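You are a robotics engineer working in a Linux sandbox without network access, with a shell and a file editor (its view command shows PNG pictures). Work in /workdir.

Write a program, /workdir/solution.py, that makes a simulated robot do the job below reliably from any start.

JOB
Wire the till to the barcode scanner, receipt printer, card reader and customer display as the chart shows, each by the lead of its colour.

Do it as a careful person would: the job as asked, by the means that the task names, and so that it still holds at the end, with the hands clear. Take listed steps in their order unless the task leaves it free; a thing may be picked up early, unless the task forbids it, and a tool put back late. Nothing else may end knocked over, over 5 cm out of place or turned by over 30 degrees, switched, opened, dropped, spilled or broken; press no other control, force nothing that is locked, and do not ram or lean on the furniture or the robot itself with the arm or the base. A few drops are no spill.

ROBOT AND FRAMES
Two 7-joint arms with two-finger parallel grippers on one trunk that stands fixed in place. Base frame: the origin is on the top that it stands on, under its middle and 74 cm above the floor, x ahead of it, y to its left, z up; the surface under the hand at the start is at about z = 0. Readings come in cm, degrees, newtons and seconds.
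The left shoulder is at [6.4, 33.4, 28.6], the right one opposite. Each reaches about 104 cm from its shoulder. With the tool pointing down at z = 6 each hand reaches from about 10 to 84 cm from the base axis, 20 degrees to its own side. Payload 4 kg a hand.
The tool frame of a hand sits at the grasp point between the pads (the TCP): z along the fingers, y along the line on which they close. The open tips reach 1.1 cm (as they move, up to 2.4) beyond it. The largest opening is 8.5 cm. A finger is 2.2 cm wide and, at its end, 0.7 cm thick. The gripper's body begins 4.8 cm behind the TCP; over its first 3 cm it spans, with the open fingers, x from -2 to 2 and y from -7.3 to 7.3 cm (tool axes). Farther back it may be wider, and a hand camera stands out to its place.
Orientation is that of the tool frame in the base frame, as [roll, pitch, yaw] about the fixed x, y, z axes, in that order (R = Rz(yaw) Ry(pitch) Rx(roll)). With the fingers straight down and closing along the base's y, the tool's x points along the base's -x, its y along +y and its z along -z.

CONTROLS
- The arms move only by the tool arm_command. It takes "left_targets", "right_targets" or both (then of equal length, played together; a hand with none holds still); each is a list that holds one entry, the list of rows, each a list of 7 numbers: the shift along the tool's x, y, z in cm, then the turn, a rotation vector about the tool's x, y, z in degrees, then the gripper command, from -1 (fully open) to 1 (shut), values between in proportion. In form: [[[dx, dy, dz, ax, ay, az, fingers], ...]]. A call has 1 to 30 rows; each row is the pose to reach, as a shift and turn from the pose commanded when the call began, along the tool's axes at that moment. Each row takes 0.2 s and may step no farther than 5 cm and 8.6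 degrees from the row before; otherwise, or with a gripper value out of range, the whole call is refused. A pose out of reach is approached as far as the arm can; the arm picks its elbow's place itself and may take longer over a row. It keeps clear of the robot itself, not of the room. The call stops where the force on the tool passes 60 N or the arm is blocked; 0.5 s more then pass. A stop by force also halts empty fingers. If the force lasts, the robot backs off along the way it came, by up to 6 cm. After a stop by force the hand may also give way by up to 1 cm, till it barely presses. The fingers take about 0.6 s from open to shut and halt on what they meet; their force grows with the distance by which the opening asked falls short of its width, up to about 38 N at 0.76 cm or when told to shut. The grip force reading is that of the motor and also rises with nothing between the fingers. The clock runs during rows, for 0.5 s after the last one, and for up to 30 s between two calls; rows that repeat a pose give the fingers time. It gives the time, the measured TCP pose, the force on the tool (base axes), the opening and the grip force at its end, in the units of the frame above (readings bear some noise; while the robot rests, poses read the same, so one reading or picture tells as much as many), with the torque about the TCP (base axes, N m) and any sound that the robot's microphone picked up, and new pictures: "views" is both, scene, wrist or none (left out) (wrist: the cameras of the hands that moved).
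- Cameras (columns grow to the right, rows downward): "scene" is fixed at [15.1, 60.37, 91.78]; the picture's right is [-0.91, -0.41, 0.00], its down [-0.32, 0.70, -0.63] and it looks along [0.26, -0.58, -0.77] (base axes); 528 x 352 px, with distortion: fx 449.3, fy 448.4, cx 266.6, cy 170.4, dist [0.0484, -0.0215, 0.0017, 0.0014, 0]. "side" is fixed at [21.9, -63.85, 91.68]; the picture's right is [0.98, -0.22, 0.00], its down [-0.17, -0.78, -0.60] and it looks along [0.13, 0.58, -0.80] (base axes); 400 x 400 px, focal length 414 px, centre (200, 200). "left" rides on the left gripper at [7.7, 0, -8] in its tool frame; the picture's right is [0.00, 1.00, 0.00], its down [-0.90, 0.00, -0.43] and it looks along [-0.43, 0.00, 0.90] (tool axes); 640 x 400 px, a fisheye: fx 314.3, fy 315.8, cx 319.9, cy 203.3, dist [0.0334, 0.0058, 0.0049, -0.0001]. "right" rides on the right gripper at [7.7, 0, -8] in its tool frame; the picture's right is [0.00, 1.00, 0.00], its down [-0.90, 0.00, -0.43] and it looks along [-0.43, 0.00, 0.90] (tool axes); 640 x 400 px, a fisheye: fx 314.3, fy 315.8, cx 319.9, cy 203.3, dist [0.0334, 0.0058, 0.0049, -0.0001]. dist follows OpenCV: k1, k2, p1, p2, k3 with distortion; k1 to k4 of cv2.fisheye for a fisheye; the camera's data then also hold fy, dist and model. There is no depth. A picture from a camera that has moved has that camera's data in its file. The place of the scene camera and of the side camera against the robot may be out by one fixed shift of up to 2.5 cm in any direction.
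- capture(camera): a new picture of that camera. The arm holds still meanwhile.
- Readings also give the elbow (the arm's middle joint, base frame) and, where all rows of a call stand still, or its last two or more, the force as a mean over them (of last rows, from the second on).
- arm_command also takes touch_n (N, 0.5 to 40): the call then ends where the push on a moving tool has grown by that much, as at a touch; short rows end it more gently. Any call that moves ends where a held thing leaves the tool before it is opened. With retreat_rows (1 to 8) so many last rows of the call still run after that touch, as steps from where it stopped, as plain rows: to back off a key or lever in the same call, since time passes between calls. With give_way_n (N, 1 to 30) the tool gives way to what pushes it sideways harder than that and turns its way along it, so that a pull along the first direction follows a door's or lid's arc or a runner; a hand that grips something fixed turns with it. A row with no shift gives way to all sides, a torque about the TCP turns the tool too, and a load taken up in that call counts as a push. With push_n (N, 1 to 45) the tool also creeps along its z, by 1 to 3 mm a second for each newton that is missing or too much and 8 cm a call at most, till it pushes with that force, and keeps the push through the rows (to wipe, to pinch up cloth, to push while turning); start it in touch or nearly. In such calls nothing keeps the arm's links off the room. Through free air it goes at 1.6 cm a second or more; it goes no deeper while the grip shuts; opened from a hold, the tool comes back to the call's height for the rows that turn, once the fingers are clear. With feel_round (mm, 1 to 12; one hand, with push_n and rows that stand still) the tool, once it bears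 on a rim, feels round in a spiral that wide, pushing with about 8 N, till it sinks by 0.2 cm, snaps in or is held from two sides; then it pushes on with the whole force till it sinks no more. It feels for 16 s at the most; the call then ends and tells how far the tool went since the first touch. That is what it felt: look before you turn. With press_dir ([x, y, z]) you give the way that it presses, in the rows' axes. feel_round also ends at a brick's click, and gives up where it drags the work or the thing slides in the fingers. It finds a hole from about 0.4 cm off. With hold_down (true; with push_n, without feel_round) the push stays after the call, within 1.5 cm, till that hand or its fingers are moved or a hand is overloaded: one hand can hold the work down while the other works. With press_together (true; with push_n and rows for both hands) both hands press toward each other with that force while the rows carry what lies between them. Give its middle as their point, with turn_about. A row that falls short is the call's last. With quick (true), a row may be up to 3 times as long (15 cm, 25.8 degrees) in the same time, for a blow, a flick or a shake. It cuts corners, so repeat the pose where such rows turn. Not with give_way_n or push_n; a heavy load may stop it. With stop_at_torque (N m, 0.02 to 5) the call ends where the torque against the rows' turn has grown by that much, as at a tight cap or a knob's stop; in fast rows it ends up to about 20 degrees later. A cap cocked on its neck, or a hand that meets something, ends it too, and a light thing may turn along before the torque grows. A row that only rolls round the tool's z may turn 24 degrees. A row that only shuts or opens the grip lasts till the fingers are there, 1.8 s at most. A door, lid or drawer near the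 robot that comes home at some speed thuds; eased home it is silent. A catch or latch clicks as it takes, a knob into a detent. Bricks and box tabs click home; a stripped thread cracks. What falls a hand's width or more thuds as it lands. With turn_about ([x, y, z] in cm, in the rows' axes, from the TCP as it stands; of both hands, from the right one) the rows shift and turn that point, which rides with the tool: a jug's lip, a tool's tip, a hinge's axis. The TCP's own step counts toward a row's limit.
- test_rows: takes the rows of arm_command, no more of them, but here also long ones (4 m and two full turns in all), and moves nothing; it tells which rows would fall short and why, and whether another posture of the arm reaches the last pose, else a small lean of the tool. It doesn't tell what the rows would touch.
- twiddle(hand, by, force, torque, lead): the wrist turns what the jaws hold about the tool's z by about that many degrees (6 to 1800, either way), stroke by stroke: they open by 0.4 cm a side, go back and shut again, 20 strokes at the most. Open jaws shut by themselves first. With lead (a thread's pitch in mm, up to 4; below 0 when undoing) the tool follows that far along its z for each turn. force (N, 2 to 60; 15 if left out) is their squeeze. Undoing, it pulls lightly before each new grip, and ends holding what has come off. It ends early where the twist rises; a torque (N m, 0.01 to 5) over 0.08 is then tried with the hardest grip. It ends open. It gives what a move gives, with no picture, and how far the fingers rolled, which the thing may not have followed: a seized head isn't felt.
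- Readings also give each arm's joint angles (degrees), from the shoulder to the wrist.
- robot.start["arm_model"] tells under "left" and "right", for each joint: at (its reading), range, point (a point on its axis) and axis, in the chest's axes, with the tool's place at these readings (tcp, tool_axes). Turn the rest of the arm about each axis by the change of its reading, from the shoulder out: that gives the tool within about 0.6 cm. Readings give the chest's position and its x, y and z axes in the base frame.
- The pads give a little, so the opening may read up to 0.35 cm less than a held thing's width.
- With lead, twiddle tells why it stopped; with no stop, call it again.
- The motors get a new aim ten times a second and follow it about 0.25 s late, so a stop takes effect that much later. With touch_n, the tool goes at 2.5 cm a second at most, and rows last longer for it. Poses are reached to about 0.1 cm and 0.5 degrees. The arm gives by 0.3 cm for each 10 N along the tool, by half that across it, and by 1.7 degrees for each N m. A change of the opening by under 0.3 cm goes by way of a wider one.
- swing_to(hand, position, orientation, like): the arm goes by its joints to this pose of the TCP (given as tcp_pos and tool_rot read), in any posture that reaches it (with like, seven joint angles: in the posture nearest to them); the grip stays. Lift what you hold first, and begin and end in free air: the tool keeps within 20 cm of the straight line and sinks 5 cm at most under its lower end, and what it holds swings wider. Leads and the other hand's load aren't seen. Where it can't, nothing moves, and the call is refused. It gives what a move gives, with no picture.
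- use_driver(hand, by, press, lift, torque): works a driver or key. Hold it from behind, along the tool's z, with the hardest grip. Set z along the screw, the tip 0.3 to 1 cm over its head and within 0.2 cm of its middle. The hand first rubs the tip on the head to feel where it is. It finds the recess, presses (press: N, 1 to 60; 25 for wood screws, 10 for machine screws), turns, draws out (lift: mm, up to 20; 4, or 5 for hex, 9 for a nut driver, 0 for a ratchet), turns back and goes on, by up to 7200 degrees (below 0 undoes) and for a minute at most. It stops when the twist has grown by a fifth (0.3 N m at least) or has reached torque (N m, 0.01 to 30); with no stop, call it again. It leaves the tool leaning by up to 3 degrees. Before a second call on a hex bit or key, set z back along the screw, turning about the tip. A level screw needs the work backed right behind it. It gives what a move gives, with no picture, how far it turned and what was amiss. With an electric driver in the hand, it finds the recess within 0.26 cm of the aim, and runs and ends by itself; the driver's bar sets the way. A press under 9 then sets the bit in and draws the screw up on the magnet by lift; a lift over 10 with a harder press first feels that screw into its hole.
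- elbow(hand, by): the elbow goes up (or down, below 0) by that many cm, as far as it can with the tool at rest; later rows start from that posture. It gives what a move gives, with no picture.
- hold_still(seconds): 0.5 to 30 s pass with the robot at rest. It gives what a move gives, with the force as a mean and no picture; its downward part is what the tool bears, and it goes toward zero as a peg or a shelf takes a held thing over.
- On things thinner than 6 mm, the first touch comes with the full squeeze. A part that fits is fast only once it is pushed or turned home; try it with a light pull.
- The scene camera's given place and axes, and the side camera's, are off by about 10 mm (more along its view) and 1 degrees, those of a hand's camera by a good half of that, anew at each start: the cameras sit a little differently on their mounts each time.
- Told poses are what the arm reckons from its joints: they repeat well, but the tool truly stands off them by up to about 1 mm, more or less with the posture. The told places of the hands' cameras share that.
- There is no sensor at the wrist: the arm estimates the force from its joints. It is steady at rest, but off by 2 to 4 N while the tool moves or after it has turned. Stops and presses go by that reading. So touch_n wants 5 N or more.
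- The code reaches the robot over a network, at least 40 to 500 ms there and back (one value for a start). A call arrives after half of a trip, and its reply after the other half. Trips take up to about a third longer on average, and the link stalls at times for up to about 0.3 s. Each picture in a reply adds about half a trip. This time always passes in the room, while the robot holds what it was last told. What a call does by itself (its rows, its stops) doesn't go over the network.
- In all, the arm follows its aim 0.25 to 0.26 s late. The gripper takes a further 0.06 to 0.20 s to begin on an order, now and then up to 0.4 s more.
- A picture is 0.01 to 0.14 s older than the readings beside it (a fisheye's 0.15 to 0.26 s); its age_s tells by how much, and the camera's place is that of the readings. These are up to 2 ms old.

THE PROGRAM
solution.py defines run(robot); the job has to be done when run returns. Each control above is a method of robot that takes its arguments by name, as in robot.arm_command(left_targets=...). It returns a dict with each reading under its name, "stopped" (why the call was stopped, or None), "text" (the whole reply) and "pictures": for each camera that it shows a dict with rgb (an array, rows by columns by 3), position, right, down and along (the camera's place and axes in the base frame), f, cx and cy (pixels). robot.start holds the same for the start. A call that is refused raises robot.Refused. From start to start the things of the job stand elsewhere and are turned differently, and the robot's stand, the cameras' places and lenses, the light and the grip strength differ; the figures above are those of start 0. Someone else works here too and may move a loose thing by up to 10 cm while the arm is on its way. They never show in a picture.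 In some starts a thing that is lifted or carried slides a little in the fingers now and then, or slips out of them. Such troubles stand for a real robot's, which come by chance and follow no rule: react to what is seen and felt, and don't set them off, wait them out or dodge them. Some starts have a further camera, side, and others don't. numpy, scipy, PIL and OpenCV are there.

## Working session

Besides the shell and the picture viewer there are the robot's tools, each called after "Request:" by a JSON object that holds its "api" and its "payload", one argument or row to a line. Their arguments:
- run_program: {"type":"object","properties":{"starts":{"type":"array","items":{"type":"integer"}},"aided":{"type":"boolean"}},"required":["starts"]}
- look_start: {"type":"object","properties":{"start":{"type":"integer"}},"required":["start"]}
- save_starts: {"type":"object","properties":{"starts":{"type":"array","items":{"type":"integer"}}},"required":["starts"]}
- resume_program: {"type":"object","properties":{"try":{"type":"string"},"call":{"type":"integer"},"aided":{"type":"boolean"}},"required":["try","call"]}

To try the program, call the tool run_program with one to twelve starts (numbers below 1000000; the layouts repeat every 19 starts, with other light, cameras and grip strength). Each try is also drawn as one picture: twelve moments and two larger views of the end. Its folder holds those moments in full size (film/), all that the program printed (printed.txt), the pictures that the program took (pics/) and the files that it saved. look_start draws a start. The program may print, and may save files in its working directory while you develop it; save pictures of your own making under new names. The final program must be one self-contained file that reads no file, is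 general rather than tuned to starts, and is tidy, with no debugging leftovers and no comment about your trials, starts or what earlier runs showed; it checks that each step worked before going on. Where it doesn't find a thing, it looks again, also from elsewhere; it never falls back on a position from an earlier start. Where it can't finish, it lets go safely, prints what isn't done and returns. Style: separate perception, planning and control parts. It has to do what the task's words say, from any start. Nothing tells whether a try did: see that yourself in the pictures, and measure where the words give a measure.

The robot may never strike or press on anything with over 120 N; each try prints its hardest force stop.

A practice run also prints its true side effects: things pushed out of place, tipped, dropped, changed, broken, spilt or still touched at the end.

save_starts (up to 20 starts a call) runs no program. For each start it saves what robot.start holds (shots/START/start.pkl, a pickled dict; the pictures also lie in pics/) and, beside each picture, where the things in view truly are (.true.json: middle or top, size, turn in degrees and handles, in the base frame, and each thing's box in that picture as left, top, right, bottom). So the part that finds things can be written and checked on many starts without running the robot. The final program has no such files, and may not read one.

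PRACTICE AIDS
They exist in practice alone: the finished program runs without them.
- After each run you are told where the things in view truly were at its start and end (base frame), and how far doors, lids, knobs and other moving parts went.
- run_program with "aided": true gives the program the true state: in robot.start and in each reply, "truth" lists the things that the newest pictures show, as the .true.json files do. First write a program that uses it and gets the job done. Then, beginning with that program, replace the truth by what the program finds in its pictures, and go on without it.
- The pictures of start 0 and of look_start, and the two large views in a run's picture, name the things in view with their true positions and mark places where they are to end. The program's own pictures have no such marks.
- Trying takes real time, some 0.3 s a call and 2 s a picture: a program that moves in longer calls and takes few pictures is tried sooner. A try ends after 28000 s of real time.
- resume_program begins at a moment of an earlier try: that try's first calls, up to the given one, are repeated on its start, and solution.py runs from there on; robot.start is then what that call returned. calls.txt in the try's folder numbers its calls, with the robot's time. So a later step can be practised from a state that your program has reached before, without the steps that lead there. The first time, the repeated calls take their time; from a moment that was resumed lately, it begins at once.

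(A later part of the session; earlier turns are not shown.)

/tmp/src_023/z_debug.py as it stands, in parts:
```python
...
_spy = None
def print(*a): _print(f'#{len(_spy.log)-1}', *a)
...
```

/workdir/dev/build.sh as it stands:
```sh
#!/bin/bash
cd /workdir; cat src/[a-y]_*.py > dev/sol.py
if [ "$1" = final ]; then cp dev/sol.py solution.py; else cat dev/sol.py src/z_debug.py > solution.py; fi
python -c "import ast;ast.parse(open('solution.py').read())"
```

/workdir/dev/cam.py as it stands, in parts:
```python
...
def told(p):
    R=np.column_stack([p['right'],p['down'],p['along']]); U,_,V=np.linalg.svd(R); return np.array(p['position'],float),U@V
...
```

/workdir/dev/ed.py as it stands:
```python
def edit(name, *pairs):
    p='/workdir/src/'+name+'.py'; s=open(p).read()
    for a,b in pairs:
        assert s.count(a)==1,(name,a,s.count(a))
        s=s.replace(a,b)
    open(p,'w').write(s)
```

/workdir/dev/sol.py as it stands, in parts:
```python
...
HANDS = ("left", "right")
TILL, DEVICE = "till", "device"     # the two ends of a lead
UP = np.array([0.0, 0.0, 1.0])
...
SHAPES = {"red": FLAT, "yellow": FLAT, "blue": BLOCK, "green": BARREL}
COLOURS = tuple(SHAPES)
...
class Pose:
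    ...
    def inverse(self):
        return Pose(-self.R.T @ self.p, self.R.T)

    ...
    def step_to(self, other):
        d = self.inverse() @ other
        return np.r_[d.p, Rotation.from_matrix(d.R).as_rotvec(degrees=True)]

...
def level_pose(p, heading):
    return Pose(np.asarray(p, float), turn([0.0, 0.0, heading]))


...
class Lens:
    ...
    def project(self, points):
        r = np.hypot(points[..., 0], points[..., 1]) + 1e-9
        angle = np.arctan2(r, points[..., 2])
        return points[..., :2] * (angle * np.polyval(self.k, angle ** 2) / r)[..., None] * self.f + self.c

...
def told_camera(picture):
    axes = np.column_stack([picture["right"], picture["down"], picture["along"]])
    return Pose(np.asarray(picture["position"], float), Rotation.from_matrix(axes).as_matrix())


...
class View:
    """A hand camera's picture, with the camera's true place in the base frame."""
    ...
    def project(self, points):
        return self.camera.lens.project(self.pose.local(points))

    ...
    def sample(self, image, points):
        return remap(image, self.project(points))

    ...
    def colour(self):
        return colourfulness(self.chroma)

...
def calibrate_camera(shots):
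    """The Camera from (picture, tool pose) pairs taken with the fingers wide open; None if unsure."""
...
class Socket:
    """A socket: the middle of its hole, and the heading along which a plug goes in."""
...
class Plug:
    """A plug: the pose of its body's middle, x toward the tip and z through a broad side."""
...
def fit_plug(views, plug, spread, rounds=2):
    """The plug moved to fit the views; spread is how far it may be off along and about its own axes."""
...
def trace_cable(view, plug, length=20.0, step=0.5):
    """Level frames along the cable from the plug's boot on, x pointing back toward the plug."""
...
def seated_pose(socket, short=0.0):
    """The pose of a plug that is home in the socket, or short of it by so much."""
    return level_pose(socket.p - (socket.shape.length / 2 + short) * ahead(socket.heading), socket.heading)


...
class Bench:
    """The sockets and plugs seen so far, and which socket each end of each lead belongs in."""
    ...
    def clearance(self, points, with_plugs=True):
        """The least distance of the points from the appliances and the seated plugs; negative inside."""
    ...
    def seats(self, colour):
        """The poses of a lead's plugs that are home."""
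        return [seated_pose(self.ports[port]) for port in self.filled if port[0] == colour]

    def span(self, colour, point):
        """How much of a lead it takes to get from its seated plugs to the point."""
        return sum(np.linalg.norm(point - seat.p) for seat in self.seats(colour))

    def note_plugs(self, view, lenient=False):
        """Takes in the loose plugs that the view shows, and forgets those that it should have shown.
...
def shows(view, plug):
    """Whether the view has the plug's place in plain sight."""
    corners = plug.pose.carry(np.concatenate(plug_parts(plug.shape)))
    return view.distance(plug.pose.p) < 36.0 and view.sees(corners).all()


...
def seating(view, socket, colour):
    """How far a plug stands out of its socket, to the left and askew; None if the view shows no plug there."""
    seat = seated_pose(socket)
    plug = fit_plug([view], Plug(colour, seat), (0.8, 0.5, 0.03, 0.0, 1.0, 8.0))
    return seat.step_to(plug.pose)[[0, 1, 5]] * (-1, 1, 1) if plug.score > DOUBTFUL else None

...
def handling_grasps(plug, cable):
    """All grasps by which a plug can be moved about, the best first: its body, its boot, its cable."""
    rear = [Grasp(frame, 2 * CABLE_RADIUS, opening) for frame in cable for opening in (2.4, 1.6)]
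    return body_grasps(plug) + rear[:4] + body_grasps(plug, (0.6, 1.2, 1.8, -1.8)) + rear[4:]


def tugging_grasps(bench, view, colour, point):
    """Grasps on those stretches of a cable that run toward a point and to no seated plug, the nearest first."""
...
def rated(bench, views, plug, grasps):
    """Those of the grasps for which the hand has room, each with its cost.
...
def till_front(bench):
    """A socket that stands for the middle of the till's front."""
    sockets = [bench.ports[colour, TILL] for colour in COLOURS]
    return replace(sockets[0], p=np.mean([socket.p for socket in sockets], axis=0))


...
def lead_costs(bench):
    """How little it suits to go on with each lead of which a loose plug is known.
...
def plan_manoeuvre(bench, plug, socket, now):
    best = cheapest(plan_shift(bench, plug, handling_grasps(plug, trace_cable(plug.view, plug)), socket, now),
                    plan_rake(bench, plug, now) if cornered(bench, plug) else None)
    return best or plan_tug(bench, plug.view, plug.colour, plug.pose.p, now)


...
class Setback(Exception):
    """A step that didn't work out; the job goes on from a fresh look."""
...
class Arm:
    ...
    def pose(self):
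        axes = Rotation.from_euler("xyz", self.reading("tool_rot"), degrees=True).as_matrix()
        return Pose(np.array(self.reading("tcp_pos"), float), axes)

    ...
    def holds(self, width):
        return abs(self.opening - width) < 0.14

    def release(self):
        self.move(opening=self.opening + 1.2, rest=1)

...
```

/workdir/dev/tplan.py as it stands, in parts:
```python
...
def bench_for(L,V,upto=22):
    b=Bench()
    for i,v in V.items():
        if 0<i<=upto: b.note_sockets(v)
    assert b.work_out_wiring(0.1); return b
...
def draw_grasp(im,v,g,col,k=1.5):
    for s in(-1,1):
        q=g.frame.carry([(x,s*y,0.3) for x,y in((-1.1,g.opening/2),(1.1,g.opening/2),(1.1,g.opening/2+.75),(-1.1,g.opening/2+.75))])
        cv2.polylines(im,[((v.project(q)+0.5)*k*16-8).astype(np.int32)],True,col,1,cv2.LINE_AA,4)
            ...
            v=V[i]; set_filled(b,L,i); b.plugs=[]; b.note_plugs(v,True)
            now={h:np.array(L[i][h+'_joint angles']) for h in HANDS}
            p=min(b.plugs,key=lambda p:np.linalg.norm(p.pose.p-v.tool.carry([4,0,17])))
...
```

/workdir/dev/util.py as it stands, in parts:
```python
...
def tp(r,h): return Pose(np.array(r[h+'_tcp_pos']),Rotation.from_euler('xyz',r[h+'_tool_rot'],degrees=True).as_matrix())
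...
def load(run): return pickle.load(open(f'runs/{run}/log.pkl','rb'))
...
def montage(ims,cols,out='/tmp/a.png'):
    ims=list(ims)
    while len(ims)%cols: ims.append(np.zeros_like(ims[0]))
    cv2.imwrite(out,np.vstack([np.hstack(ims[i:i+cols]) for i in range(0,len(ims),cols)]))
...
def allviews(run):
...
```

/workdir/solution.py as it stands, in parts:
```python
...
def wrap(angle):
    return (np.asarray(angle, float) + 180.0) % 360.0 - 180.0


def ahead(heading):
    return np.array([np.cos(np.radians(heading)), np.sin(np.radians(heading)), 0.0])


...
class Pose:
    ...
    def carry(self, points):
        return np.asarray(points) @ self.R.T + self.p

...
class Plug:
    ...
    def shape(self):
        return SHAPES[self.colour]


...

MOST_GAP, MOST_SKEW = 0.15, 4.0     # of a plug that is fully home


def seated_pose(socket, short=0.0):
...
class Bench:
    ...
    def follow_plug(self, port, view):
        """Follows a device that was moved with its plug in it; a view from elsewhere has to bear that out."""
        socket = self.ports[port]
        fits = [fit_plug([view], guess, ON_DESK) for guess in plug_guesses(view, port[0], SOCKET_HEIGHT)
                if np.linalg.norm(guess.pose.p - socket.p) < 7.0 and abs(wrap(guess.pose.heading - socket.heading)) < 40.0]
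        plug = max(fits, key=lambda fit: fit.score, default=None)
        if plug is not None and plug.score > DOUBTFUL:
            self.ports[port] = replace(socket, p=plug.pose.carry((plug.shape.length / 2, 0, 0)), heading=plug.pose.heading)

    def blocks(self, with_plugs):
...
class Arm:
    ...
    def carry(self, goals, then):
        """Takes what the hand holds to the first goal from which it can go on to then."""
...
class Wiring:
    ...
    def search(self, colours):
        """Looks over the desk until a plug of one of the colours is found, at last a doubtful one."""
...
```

```bash
cd /workdir && python - <<'E'
import sys; sys.path[:0]=['dev']
from ed import edit
edit('h_arms',('''    def holds(self, width):
        return abs(self.opening - width) < 0.14
''','''    def holds(self, width, spare=0.07):
        """Whether the fingers are shut on a thing of that width, with no cable pinched beside it."""
        return -0.14 < self.opening - width < spare
'''))
edit('i_job',('''            if not arm.holds(grasp.width):
                arm.release()
                raise Setback(f"the fingers didn't get hold of the {port[0]} plug in''','''            if not arm.holds(grasp.width, spare=0.35):
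                arm.release()
                raise Setback(f"the fingers didn't get hold of the {port[0]} plug in'''),
('self.bench.missed.append(plug)','self.bench.missed.append(replace(plug, view=None))'))
edit('e_bench',('''    seat = seated_pose(socket)
    plug = fit_plug([view], Plug(colour, seat), (0.8, 0.5, 0.03, 0.0, 1.0, 8.0))
    return''','''    seat = seated_pose(socket)
    guesses = (seated_pose(replace(socket, heading=socket.heading + skew), short)
               for skew, short in ((0.0, 0.0), (-12.0, 0.3), (12.0, 0.3)))
    plug = max((fit_plug([view], Plug(colour, guess), (0.8, 0.5, 0.03, 0.0, 1.0, 8.0)) for guess in guesses),
               key=lambda fit: fit.score - 0.01 * abs(seat.step_to(fit.pose)[5]))
    return'''))
edit('g_grasps',('''    dragged = [colour for colour in COLOURS if plug.view.sample(plug.view.colour[colour], around).max() > 0.8]
''','''    dragged = [colour for colour in COLOURS if plug.view.sample(plug.view.colour[colour], around).max() > 0.8
               or len(bench.seats(colour)) == 2 and bench.span(colour, grasp.frame.p) < LEAD_LENGTH]
'''),
('''        own = [bench.clearance(plug.pose.p[None], False) for plug in bench.plugs if plug.colour == colour]
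''','''        own = [0.5 * bench.clearance(plug.pose.p[None], False) + 0.6 * np.linalg.norm(plug.pose.p - till_front(bench).p)
               for plug in bench.plugs if plug.colour == colour]
'''),
("then those that lie near the row, before others hang over them.","then those that lie near the till, before others hang over them."))
edit('a_head',('LEAD_REACH = 45.0 ','LEAD_LENGTH = 62.0\nLEAD_REACH = 45.0 '))
edit('z_debug',("'calls', len(_spy.log),","'rss', __import__('resource').getrusage(0).ru_maxrss // 1024, 'calls', len(_spy.log),"))
E
dev/build.sh; python - <<'E'
import sys; sys.path[:0]=['dev']
from util import *
from tplan import bench_for
seen=pickle.load(open('/tmp/lay.pkl','rb'))
for k in sorted(seen):
    s,_,ports,P,_,_=max(seen[k],key=lambda e:len(e[3]))
    b=Bench()
    for port,(p,h) in ports.items(): b.ports[port]=Socket(p,h,SHAPES[port[0]],0.1,np.zeros(2))
    b.plugs=[Plug(c,level_pose(p,0)) for c,p,t in P]; out=[]
    while b.plugs:
        C=lead_costs(b); c=min(C,key=C.get); out.append(' '.join(f'{x[0]}{C[x]:.0f}' for x in sorted(C,key=C.get))); b.plugs=[p for p in b.plugs if p.colour!=c]
    print(k,' | '.join(out[:3]))
L,V=allviews('23s132'); b=bench_for(L,V,34)
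for i in (248,259,305,307,309,311,314,316,318):
    v=V[i]
    print(i,{f'{c[0]}{e[0]}':(lambda s:None if s is None else s.round(1).tolist())(seating(v,b.ports[c,e],c)) for c,e in b.ports if shows(v,Plug(c,seated_pose(b.ports[c,e])))})
E
```

```text
0 g11 y14 b26 r28 | y10 b22 r28 | b22 r23
1 y13 g19 b24 r24 | g13 r22 b24 | r22 b23
2 g11 y15 r19 b25 | y11 r19 b20 | r19 b20
3 g17 r18 y19 b21 | y16 r18 b18 | r18 b18
4 g13 y14 r21 b32 | y12 r21 b26 | r21 b26
5 g15 y17 b18 r26 | y12 b17 r26 | b17 r23
6 g12 y14 r20 b26 | y14 r20 b23 | r20 b21
7 g13 y15 r26 b26 | y15 b23 r26 | b23 r25
8 g11 y13 r20 b29 | y13 r20 b25 | r20 b23
9 y14 g14 b23 r26 | g14 b22 r24 | b22 r24
10 r14 g14 y18 b24 | g14 y18 b23 | y14 b23
11 y8 g13 r21 b30 | g13 r19 b24 | r19 b24
12 y9 b18 g20 r21 | g13 b18 r21 | b18 r21
13 g14 y15 b23 r28 | y9 b23 r28 | b23 r24
14 g13 y20 r22 b22 | y17 b22 r22 | b21 r21
15 y11 g14 r24 b28 | g14 r20 b23 | r20 b23
16 g13 y16 b24 r25 | y15 b24 r25 | b23 r24
17 y9 g15 b26 r28 | g15 b23 r23 | b23 r23
18 g13 y13 r24 b25 | y10 b24 r24 | r19 b24
wiring [3.58, 2.17]
248 {'rt': [0.2, 0.3, -13.2], 'yt': None, 'yd': [0.0, -0.0, 0.3], 'bt': None, 'gt': [-0.1, -0.1, -0.3]}
259 {'bt': [-0.1, 0.1, -0.2], 'gt': [-0.1, 0.0, -0.3]}
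305 {'yt': [0.0, 0.1, -2.4], 'bt': [-0.1, 0.1, -0.4], 'bd': None, 'gt': [-0.1, 0.0, -0.2]}
307 {'rt': [0.2, 0.4, -13.1], 'yt': [0.0, 0.1, -2.0], 'bd': None}
309 {'yd': [0.0, -0.0, -0.2], 'bt': [-0.1, 0.0, 0.0], 'gt': [-0.1, 0.0, -0.4]}
311 {'rt': [0.2, 0.5, -13.4], 'yt': [0.0, 0.1, -0.6], 'bt': [-0.1, 0.1, -0.3], 'bd': None}
314 {'rd': None, 'yd': [-0.0, 0.1, 2.1]}
316 {'yd': [0.0, 0.1, 1.7]}
318 {'rd': None, 'yt': [0.0, 0.1, -2.3], 'yd': [-0.0, 0.1, 0.5], 'bt': [-0.1, 0.1, -0.1]}
```

```bash
cd /workdir && cat dev/resume.py
```

```text
from util import *
from tplan import bench_for
from tdet import true_plugs
# resume.py run call [extra.py]: solution.py that begins with the state of that run at that call
L,V=allviews(sys.argv[1]); n=int(sys.argv[2]); b=Bench()
for i,v in V.items():
    if i>0 and not b.ports: b.note_sockets(v); b.row() and b.work_out_wiring(0.4)
filled=set()
for r in L[:n+1]:
    for c,p,t in true_plugs(r):
        if abs(p[2]-2.8)<0.15 and abs(t['tilt']-90)<3 and min(np.linalg.norm(p-r[h+'_tcp_pos']) for h in HANDS)>5:
            port=min([(c,TILL),(c,DEVICE)],key=lambda q:np.linalg.norm(b.ports[q].p-p)); s=b.ports[port]
            if np.linalg.norm(s.p-p)<3.5:
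                filled.add(port)
                if port[1]==DEVICE: b.ports[port]=replace(s,p=np.r_[p[:2]+(1.3-(s.shape.tip-1.1)/2)*ahead(s.heading)[:2],2.8])
cams={}
for v in V.values():
    c=v.camera; pic={k:v.reply['pictures'][v.hand][k] for k in('f','fy','cx','cy','dist')}
    cams[v.hand]=({k:np.array(x).tolist() for k,x in pic.items()},(c.told.p.tolist(),c.told.R.tolist()),(c.true.p.tolist(),c.true.R.tolist()),c.desk.tolist())
S=dict(cams=cams,ports={k:(s.p.tolist(),float(s.heading)) for k,s in b.ports.items()},filled=sorted(filled)); print(S['filled'])
open('/tmp/state.py','w').write(f'\n_STATE = {S!r}\n')
```

```bash
cd /workdir && cat > dev/resume2.py <<'E'
from util import *
import re
# resume2.py run call: state from the printed log (no truth) -> /tmp/state.py
run=sys.argv[1]; n=int(sys.argv[2]); L,V=allviews(run)
T=open(glob.glob(f"runs/{int(run.split('s')[0]):03d}_start{run.split('s')[1]}")[0]+'/printed.txt').read()
ports={(m[1],m[2]):[np.array(m[3].split(),float),float(m[4])] for m in re.finditer(r"#\d+ \('(\w+)', '(\w+)'\) \[([^\]]*)\] (-?[\d.]+) 0\.\d+\n",T)}
filled=set()
for l in T.splitlines():
    m=re.match(r'\s*#(\d+)',l)
    if not m or int(m[1])>n: continue
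    if m:=re.match(r"#\d+ \('(\w+)', '(\w+)'\) \[",l): port=m[1],m[2]
    if m:=re.search(r"sight True \[.*\] \S+ \[(.*)\] (\S+)",l): ports[port]=[np.array(m[1].split(),float),float(m[2])]
    if m:=re.search(r"push \{.*\} \[([^\]]*)\].*snap",l):
        filled.add(port); ports[port][0]=ports[port][0]+float(m[1].split()[0])*ahead(ports[port][1])
for a in sys.argv[3:]: filled.discard(tuple(a.split(',')))
cams={}
for v in V.values():
    c=v.camera; pic={k:v.reply['pictures'][v.hand][k] for k in('f','fy','cx','cy','dist')}
    cams[v.hand]=({k:np.array(x).tolist() for k,x in pic.items()},(c.told.p.tolist(),c.told.R.tolist()),(c.true.p.tolist(),c.true.R.tolist()),c.desk.tolist())
S=dict(cams=cams,ports={k:(p.tolist(),h) for k,(p,h) in ports.items()},filled=sorted(filled)); print(S['filled'])
open('/tmp/state.py','w').write(f'\n_STATE = {S!r}\n')
E
python dev/resume2.py 23s132 300 && cat /tmp/state.py >> solution.py; sed -n 298,303p runs/023_start132/calls.txt | cut -c1-150
```

```text
[('blue', 'device'), ('blue', 'till'), ('green', 'device'), ('green', 'till'), ('red', 'device'), ('red', 'till'), ('yellow', 'device'), ('yellow', 'till')]
298 725.8 s arm_command
299 727.6 s arm_command
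300 728.9 s arm_command
301 734.4 s swing_to
302 736.2 s arm_command
303 739.3 s swing_to
```

Request:
{"api": "resume_program", "payload": {
  "try": "023_start132",
  "call": 300
}}

```text
start 132: the program ran to its end; ended at 836 s after 50 calls; force stops 0; side effects: none; picture: runs/024_start132/film.png
truly, at the start (base frame, cm): red lead middle [28.9, -8.1, 0.3]; red plug middle [28.1, 8.7, 0.6], turned 11.0 degrees; red plug middle [23.4, 7.8, 0.6], turned 11.0 degrees; yellow lead middle [39.5, -8.7, 3.1]; yellow plug middle [37.1, 6.6, 0.6], turned 14.0 degrees; yellow plug middle [32.5, 5.5, 0.6], turned 14.0 degrees; blue lead middle [22.7, 34.2, 0.3]; blue plug middle [24.5, 17.3, 0.7], turned 178.0 degrees; blue plug middle [19.7, 17.5, 0.7], turned 178.0 degrees; green lead middle [36.1, 33.8, 0.3]; green plug middle [35.2, 16.7, 0.6], turned 153.0 degrees; green plug middle [30.9, 18.8, 0.6], turned 153.0 degrees; receipt printer middle [49.5, 32.5, 4.7], turned -90.0 degrees; barcode scanner middle [49.5, 46.0, 6.6], turned -90.0 degrees; card reader middle [45.9, -10.9, 4.0], turned -84.0 degrees; wiring chart middle [69.8, 45.9, 13.3], turned -86.0 degrees
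truly, at the end (base frame, cm): red lead middle [28.0, 25.1, 1.0]; red plug middle [41.6, 7.1, 2.8], turned -90.0 degrees; red plug middle [41.2, 44.3, 2.8], turned -77.0 degrees; yellow lead middle [27.6, 26.4, 2.7]; yellow plug middle [41.7, 32.5, 2.8], turned -90.0 degrees; yellow plug middle [41.6, 18.8, 2.8], turned -92.0 degrees; blue lead middle [25.9, 1.3, 1.1]; blue plug middle [41.8, 12.9, 2.8], turned -90.0 degrees; blue plug middle [41.4, -11.3, 2.8], turned -84.0 degrees; green lead middle [26.2, -11.0, 0.9]; green plug middle [41.7, 1.3, 2.8], turned -90.0 degrees; green plug middle [41.4, -25.3, 2.8], turned -88.0 degrees; receipt printer middle [49.6, 32.5, 4.7], turned -90.0 degrees; barcode scanner middle [49.2, 45.4, 6.6], turned -84.0 degrees; till middle [49.6, 10.0, 9.7], turned -90.0 degrees; wiring chart middle [69.8, 45.9, 13.3], turned -86.0 degrees
#0 ('red', 'till') [42.85  7.    2.82] 0.1 0.1
#0 ('red', 'device') [42.91 45.95  2.8 ] 0.2 0.1
#0 ('yellow', 'till') [42.78 18.64  2.8 ] 0.1 0.1
#0 ('yellow', 'device') [42.97 32.46  2.8 ] -0.4 0.1
#0 ('blue', 'till') [43.38 12.78  2.8 ] 0.1 0.1
#0 ('blue', 'device') [ 42.59 -11.26   2.8 ] 6.1 0.1
#0 ('green', 'till') [43.02  1.2   2.81] 0.1 0.1
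#0 ('green', 'device') [ 42.73 -25.43   2.79] 2.1 0.1
#2   check ('blue', 'device') [-0.06  0.11 -0.36]
#2   check ('green', 'device') [-0.08  0.07 -0.16]
#5   check ('green', 'till') [ 0.    0.03 -0.06]
#5   check ('blue', 'till') [ 0.39  0.13 -0.49]
#5   check ('yellow', 'till') [-0.08  0.08 -2.83]
#7   check ('red', 'till') [  0.15   0.48 -13.29]
#13   check ('red', 'device') None
#13   check ('yellow', 'device') [0.01 0.06 0.64]
#15   check ('red', 'device') [ 0.03 -0.    0.36]
#15   press ('blue', 'till') 0.392172451128161 left
#23   pressed [-0.37  0.06  0.   -0.    0.6   0.  ] [-15.3, 1.7, 4.4]
#27   check ('blue', 'till') [-0.06  0.02  0.04]
#27   press ('red', 'till') 0.15004513030134348 left
#34   pressed [ 0.18  0.03  0.02  0.3   0.9  -0.4 ] [-15.5, -0.4, 5.1]
#38   check ('red', 'till') [ 0.03 -0.02 -0.01]
#41   check ('blue', 'device') [-0.06  0.12 -0.4 ]
#41   check ('green', 'device') [-0.12  0.08 -0.16]
#45   check ('green', 'till') [-0.01  0.01 -0.08]
#45   check ('blue', 'till') [ 0.05  0.03 -0.16]
#45   check ('yellow', 'till') [-0.1   0.09 -2.35]
#47   check ('red', 'till') [ 0.05 -0.01 -0.52]
#50   check ('red', 'device') [-0.02  0.02  0.02]
#50   check ('yellow', 'device') [0.   0.06 0.05]
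#50 All four leads are plugged in at both ends.
wall 79 cpu 18 sim 836.0 rss 182 calls 51 pics 12
```

```bash
cd /workdir && python - <<'E'
import sys; sys.path[:0]=['dev']
from ed import edit
edit('e_bench',('''        """Follows a device that was moved with its plug in it; a view from elsewhere has to bear that out."""
''','''        """Follows a device that was dragged by its plug; a view from elsewhere has to bear that out.

        The plug turns in its hole before it turns the device.
        """
'''),
('''            self.ports[port] = replace(socket, p=plug.pose.carry((plug.shape.length / 2, 0, 0)), heading=plug.pose.heading)
''','''            heading = plug.pose.heading - float(np.clip(wrap(plug.pose.heading - socket.heading), -PLAY, PLAY))
            self.ports[port] = replace(socket, p=plug.pose.carry((plug.shape.length / 2, 0, 0)), heading=heading)
'''),
('''MOST_GAP, MOST_SKEW = 0.15, 4.0     # of a plug that is fully home
''','''MOST_GAP, MOST_SKEW = 0.15, 4.0     # of a plug that is fully home
PLAY = 6.5                          # how far a plug turns in its hole under a light pull
'''))
E
dev/build.sh; cat /tmp/state.py >> solution.py
```

```text
(no output)
```

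Request:
{"api": "resume_program", "payload": {
  "try": "023_start132",
  "call": 300
}}

```text
start 132: the program ran to its end; ended at 862 s after 64 calls; force stops 0; side effects: none; picture: runs/025_start132/film.png
truly, at the start (base frame, cm): red lead middle [28.9, -8.1, 0.3]; red plug middle [28.1, 8.7, 0.6], turned 11.0 degrees; red plug middle [23.4, 7.8, 0.6], turned 11.0 degrees; yellow lead middle [39.5, -8.7, 3.1]; yellow plug middle [37.1, 6.6, 0.6], turned 14.0 degrees; yellow plug middle [32.5, 5.5, 0.6], turned 14.0 degrees; blue lead middle [22.7, 34.2, 0.3]; blue plug middle [24.5, 17.3, 0.7], turned 178.0 degrees; blue plug middle [19.7, 17.5, 0.7], turned 178.0 degrees; green lead middle [36.1, 33.8, 0.3]; green plug middle [35.2, 16.7, 0.6], turned 153.0 degrees; green plug middle [30.9, 18.8, 0.6], turned 153.0 degrees; receipt printer middle [49.5, 32.5, 4.7], turned -90.0 degrees; barcode scanner middle [49.5, 46.0, 6.6], turned -90.0 degrees; card reader middle [45.9, -10.9, 4.0], turned -84.0 degrees; wiring chart middle [69.8, 45.9, 13.3], turned -86.0 degrees
truly, at the end (base frame, cm): red lead middle [28.2, 25.4, 1.0]; red plug middle [41.6, 7.1, 2.8], turned -90.0 degrees; red plug middle [41.3, 44.6, 2.8], turned -84.0 degrees; yellow lead middle [27.6, 26.4, 2.7]; yellow plug middle [41.7, 32.5, 2.8], turned -90.0 degrees; yellow plug middle [41.6, 18.8, 2.8], turned -92.0 degrees; blue lead middle [25.9, 1.3, 1.1]; blue plug middle [41.8, 12.9, 2.8], turned -90.0 degrees; blue plug middle [41.4, -11.3, 2.8], turned -84.0 degrees; green lead middle [26.2, -11.0, 0.9]; green plug middle [41.7, 1.3, 2.8], turned -90.0 degrees; green plug middle [41.4, -25.3, 2.8], turned -88.0 degrees; receipt printer middle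 [49.6, 32.5, 4.7], turned -90.0 degrees; barcode scanner middle [49.2, 45.4, 6.6], turned -84.0 degrees; till middle [49.6, 10.0, 9.7], turned -90.0 degrees; wiring chart middle [69.8, 45.9, 13.3], turned -86.0 degrees
#0 ('red', 'till') [42.85  7.    2.82] 0.1 0.1
#0 ('red', 'device') [42.91 45.95  2.8 ] 0.2 0.1
#0 ('yellow', 'till') [42.78 18.64  2.8 ] 0.1 0.1
#0 ('yellow', 'device') [42.97 32.46  2.8 ] -0.4 0.1
#0 ('blue', 'till') [43.38 12.78  2.8 ] 0.1 0.1
#0 ('blue', 'device') [ 42.59 -11.26   2.8 ] 6.1 0.1
#0 ('green', 'till') [43.02  1.2   2.81] 0.1 0.1
#0 ('green', 'device') [ 42.73 -25.43   2.79] 2.1 0.1
#2   check ('green', 'device') [-0.08  0.08 -0.14]
#2   check ('blue', 'device') [-0.04  0.11 -0.41]
#5   check ('green', 'till') [-0.01  0.03 -0.19]
#5   check ('blue', 'till') [ 0.38  0.13 -0.79]
#5   check ('yellow', 'till') [-0.1   0.1  -2.72]
#7   check ('red', 'till') [  0.14   0.45 -13.29]
#14   check ('red', 'device') None
#14   check ('yellow', 'device') [0.01 0.05 0.82]
#16   check ('red', 'device') [ 0.03 -0.13  6.57]
#16   press ('blue', 'till') 0.3810329908050605 left
#24   pressed [-0.39  0.08  0.   -0.1   1.1   0.1 ] [-15.0, 2.1, 4.8]
#28   check ('blue', 'till') [-0.08 -0.01 -0.01]
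#28   press ('red', 'till') 0.1427102489083154 left
#35   pressed [ 0.2   0.04  0.03 -0.1   1.   -0.4 ] [-15.3, 2.1, 4.2]
#39   check ('red', 'till') [ 0.05 -0.03 -0.02]
#39   press ('red', 'device') 0.029081856326889977 left
#47   pressed [ 0.11  0.04 -0.    0.1   1.1  -0.1 ] [-14.6, -1.8, 4.7]
#51   check ('red', 'device') [ 0.01  0.05 -0.67]
#54   check ('green', 'device') [-0.09  0.07  0.07]
#54   check ('blue', 'device') [-0.05  0.08  0.  ]
#57   check ('green', 'till') [ 0.02  0.01 -0.16]
#57   check ('blue', 'till') [ 0.07  0.01 -0.35]
#57   check ('yellow', 'till') [-0.08  0.07 -1.69]
#59   check ('red', 'till') [0.06 0.03 0.32]
#64   check ('red', 'device') [-0.03 -0.04 -0.43]
#64   check ('yellow', 'device') [-0.03  0.03  0.33]
#64 All four leads are plugged in at both ends.
wall 98 cpu 17 sim 861.9 rss 177 calls 65 pics 13
```

```bash
cd /workdir && dev/build.sh; grep -v -e 'line up' -e 'sight True' -e '   push' -e 'survey view' runs/023_start117/printed.txt | cut -c1-150 | sed -n '10,135p'; ls runs/023_start117/pics/*.png | wc -l; python - <<'E'
import cv2,glob,numpy as np,sys
sys.path[:0]=['dev']
from util import montage
ims=[]
F=[f for f in sorted(glob.glob('runs/023_start117/pics/*.png')) if '000_' not in f]
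for f in F[4:8]+F[-28:]:
    im=cv2.imread(f)[::-1,::-1]; im=cv2.resize((255*(im/255)**.8).astype(np.uint8),(384,240),interpolation=cv2.INTER_AREA); cv2.putText(im,f[-13:-4],(5,18),0,0.6,(0,255,255),2); ims.append(im)
montage(ims,4)
E
```

```text
#34 ('green', 'till') [35.5 15.1  0.6] -112 0.94 ('right', 5.1)
#46   grip [-0.3  0.  -0. ] 2.8 0.0 width 1.19
#48   undrape {'green': array([46.18202919, 32.88223968,  6.3       ])}
#56   slip [0.09 0.58] 1.19
      #59 arm_command snap None
#63   check ('green', 'till') [-0.07 -0.02  0.31]
#63 ('green', 'device') [30.8 17.   0.6] -106 0.94 ('right', 5.8)
#71   grip [-0.3  0.  -0. ] 2.8 0.0 width 1.19
#79   slip [-0.07 -0.01] 1.16
      #82 arm_command snap None
#86   check ('green', 'device') [-0.13  0.    0.88]
#86 ('blue', 'till') [30.6 31.8  0.7] -80 0.94 ('right', 5.9)
#96   grip [-0.3  0.   0. ] 3.2 0.0 width 1.58
#103   slip [-0.02 -1.22] 1.58
      #106 arm_command snap None
#110   check ('blue', 'till') [-0.19  0.06  0.43]
#110 ('blue', 'device') [37.2 32.3  0.7] -2 0.96 ('left', 6.5)
#126   grip [-0.4  0.   0. ] 3.2 0.0 width 1.58
#134   slip [-0.02  2.69] 1.58
      #138 arm_command snap None
#142   check ('blue', 'device') [-0.02 -0.21  1.12]
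#142 ('yellow', 'till') [35.6 -1.9  0.6] 87 0.91 ('left', 4.2)
#150   grip [-0.3  0.   0. ] 3.3 0.0 width 1.72
#157   slip [-0.08 -2.49] 1.72
      #160 arm_command snap None
#164   check ('yellow', 'till') [-0.14 -0.12  0.05]
#164 ('yellow', 'device') [40.7 -1.7  0.6] 112 0.9 ('left', 7.1)
#168   aside 1.06 True
#168   rake 1.06 [41.7 -4.2  2.6] [35.9 -4.2  2.6] left 0.92
#174 ('yellow', 'device') [36.7 -1.8  0.6] 112 0.92 ('left', 6.6)
#177   stale [(array([42.9, -1.2,  0.6]), 80, 0.74)]
#177 ('yellow', 'device') [42.9 -1.2  0.6] 80 0.74 ('left', 5.6)
#179   stale [(array([42. ,  6.4,  0.6]), 98, 0.93)]
#179 ('yellow', 'device') [42.   6.4  0.6] 98 0.93 ('left', 4.7)
#183   aside None True
#183   SETBACK there is no way to get at the yellow plug
#190 search {'yellow'} [33. 10. 24.]
#197 search {'yellow'} [33. 32. 24.]
#197 ('yellow', 'device') [42.1  6.2  0.5] 98 0.77 ('left', 6.8)
45
```

View /tmp/a.png

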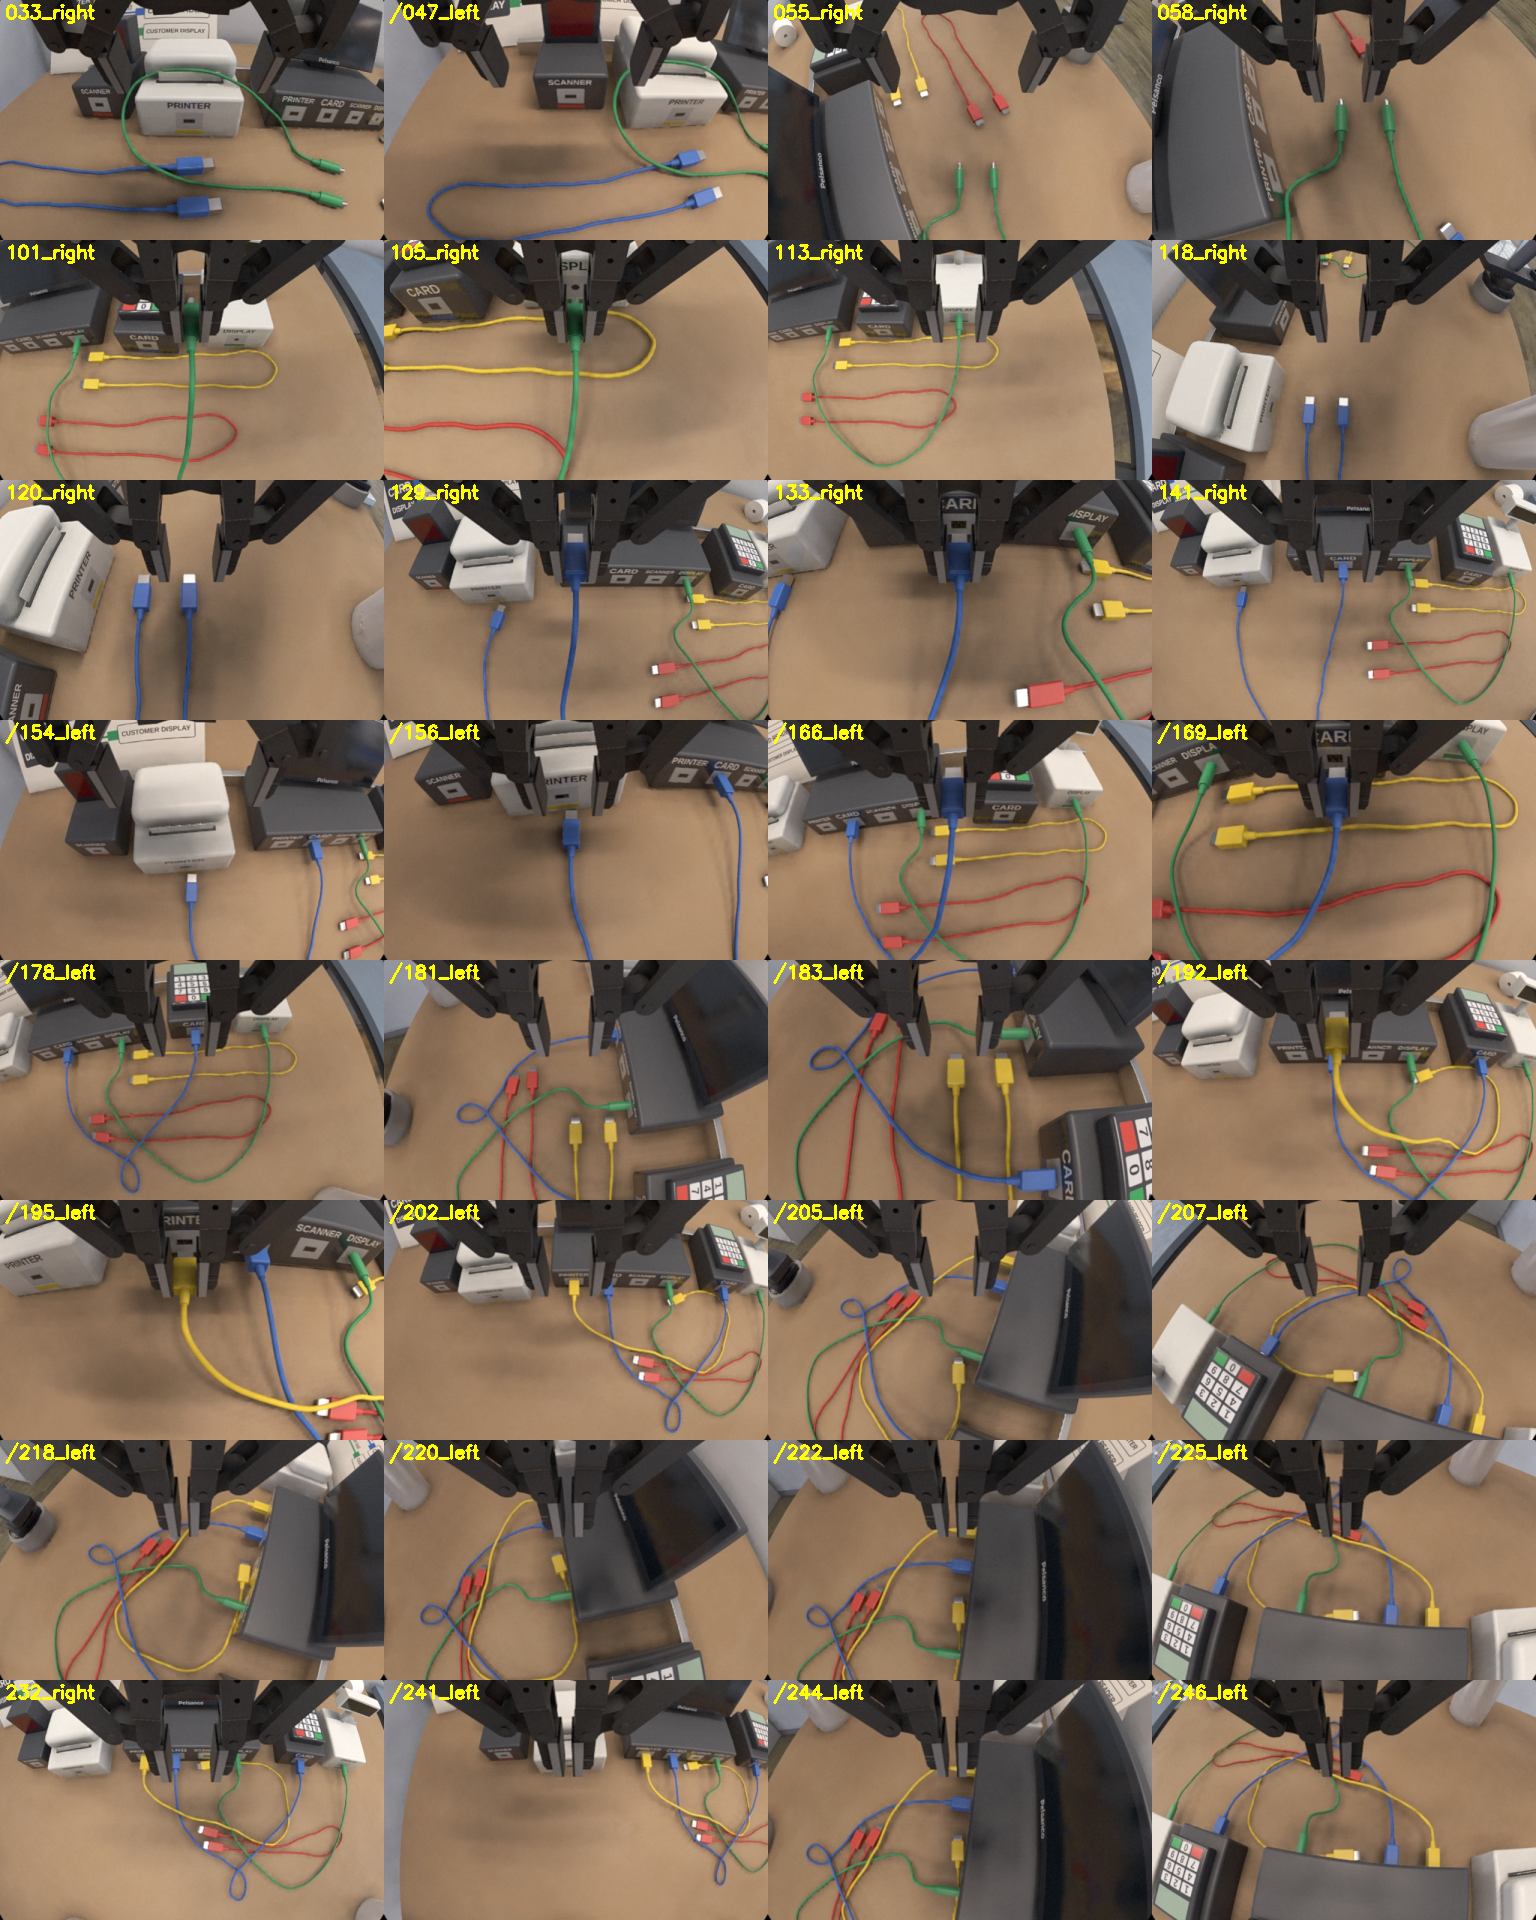

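Request:
{"api": "save_starts", "payload": {
  "starts": [117]
}}

```text
shots/117: start.pkl, pics/000_scene.true.json, pics/000_right.true.json, pics/000_left.true.json, pics/000_side.true.json
```

```bash
cd /workdir && cat runs/023_start117/pics/222_left.json; head -20 runs/023_start117/printed.txt; ls runs/023_start117/pics/*.png | tr '\n' ' ' | sed 's#runs/023_start117/pics/##g'
```

```text
{"position": [42.42, 2.69, 26.04], "right": [-0.9909, -0.1348, 0.0008], "down": [-0.1213, 0.8941, 0.4311], "along": [-0.0589, 0.427, -0.9023], "f": 314.3, "cx": 319.9, "cy": 203.3, "fy": 315.8, "dist": [0.0334, 0.0058, 0.0049, -0.0001], "model": "fisheye", "age_s": 0.227}#11 survey view [37.  7. 12.] 8 True
#20 survey view [37. 18. 12.] 8 True
#24 survey view [34. 32. 12.] 8 True
#34 survey view [37. 46. 12.] 8 True
#34 wiring [3.59, 2.13]
#34 ('red', 'till') [42.88  7.04  2.79] 0.1 0.05
#34 ('red', 'device') [42.88 45.93  2.8 ] -0.0 0.05
#34 ('yellow', 'till') [42.84 18.63  2.81] 0.1 0.05
#34 ('yellow', 'device') [40.25 32.79  2.81] 3.2 0.05
#34 ('blue', 'till') [42.86 12.86  2.8 ] 0.1 0.07
#34 ('blue', 'device') [ 40.6  -11.38   2.8 ] -7.0 0.1
#34 ('green', 'till') [42.87  1.18  2.8 ] 0.1 0.05
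#34 ('green', 'device') [ 40.84 -24.97   2.8 ] -3.2 0.09
#34 ('green', 'till') [35.5 15.1  0.6] -112 0.94 ('right', 5.1)
#46   grip [-0.3  0.  -0. ] 2.8 0.0 width 1.19
#48   undrape {'green': array([46.18202919, 32.88223968,  6.3       ])}
#53   sight True [42.87  1.18  2.8 ] 0.1 [42.88  1.2   2.8 ] 0.1
#56   slip [0.09 0.58] 1.19
#56   line up [ 0.04  0.11 -0.    0.    0.   -0.  ]
      #59 arm_command snap None
000_left.png 000_right.png 000_scene.png 000_side.png 003_right.png 008_left.png 015_left.png 028_right.png 033_right.png 047_left.png 055_right.png 058_right.png 073_right.png 077_right.png 085_right.png 088_right.png 090_right.png 101_right.png 105_right.png 113_right.png 118_right.png 120_right.png 129_right.png 133_right.png 141_right.png 154_left.png 156_left.png 166_left.png 169_left.png 178_left.png 181_left.png 183_left.png 192_left.png 195_left.png 202_left.png 205_left.png 207_left.png 218_left.png 220_left.png 222_left.png 225_left.png 232_right.png 241_left.png 244_left.png 246_left.png 
```

```bash
cd /workdir && cat > dev/t117.py <<'E'
from util import *
from tplan import draw_grasp,draw_plug
import json,re
S=pickle.load(open('shots/117/start.pkl','rb')); d='runs/023_start117/'
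def pic(n):
    p=json.load(open(d+f'pics/{n}.json')); p['rgb']=cv2.imread(d+f'pics/{n}.png')[...,::-1].copy(); return p
mount=tp(S,'left').inverse()@told_camera(S['pictures']['left'])
cam=calibrate_camera([(p,told_camera(p)@mount.inverse()) for p in (pic('008_left'),pic('015_left'),S['pictures']['left'])])
b=Bench()
for m in re.finditer(r"#\d+ \('(\w+)', '(\w+)'\) \[([^\]]*)\] (-?[\d.]+) 0\.\d+\n",open(d+'printed.txt').read()):
    b.ports[m[1],m[2]]=Socket(np.array(m[3].split(),float),float(m[4]),SHAPES[m[1]],0.1,np.zeros(2))
s=b.ports['blue',DEVICE]; b.ports['blue',DEVICE]=replace(s,p=s.p+2*ahead(s.heading))
b.filled={(c,e) for c in('green','blue') for e in(TILL,DEVICE)}|{('yellow',TILL)}
now={h:np.array(S[h+'_joint angles']) for h in HANDS}; ims=[]
for n,op in (('205_left',2.9),('207_left',2.9),('222_left',0.5),('225_left',0.5)):
    v=View(pic(n),cam,op); b.plugs=[]; b.note_plugs(v); p=[p for p in b.plugs if p.colour=='yellow'][0]
    cab=trace_cable(v,p); tug=tugging_grasps(b,v,'yellow',p.pose.p)
    m=plan_manoeuvre(b,p,b.ports['yellow',DEVICE],now)
    print(n,p.pose.p.round(1),len(cab),len(tug),[(round(c,2),g.frame.p.round(1)[:2].tolist()) for c,g in sorted(rated(b,[v],p,handling_grasps(p,cab)),key=lambda r:r[0])[:3]],m and (round(m.cost,2),m.grasp is not None,m.route[0].p.round(1),m.route[-1].p.round(1)))
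    im=cv2.resize((255*(v.rgb[...,::-1]/255)**.8).astype(np.uint8),None,fx=1.5,fy=1.5,interpolation=cv2.INTER_CUBIC)
    for f in cab: cv2.circle(im,tuple((v.project(f.p+.3*UP)*1.5).astype(int).tolist()),2,(255,0,255),-1)
    for g in tug[::3]: cv2.circle(im,tuple((v.project(g.frame.p+.3*UP)*1.5).astype(int).tolist()),5,(255,255,0),1)
    if m and m.grasp: draw_grasp(im,v,m.grasp,(255,255,255))
    ims.append(im[::-1,::-1])
montage(ims,2)
E
python dev/t117.py
```

```text
205_left [40.7 -1.8  0.6] 13 21 [] (np.float64(1.06), False, array([41.7, -4.1,  2.6]), array([35.8, -4.2,  2.6]))
207_left [40.8 -1.8  0.6] 17 18 [] (np.float64(1.18), False, array([41.7, -4.1,  2.6]), array([35.7, -4.1,  2.6]))
222_left [41.9  6.5  0.6] 13 9 [] None
225_left [41.8  6.4  0.6] 0 12 [] (np.float64(14.75), True, array([27.4, -1.8,  2.4]), array([ 27.3, -15.7,   2.4]))
```

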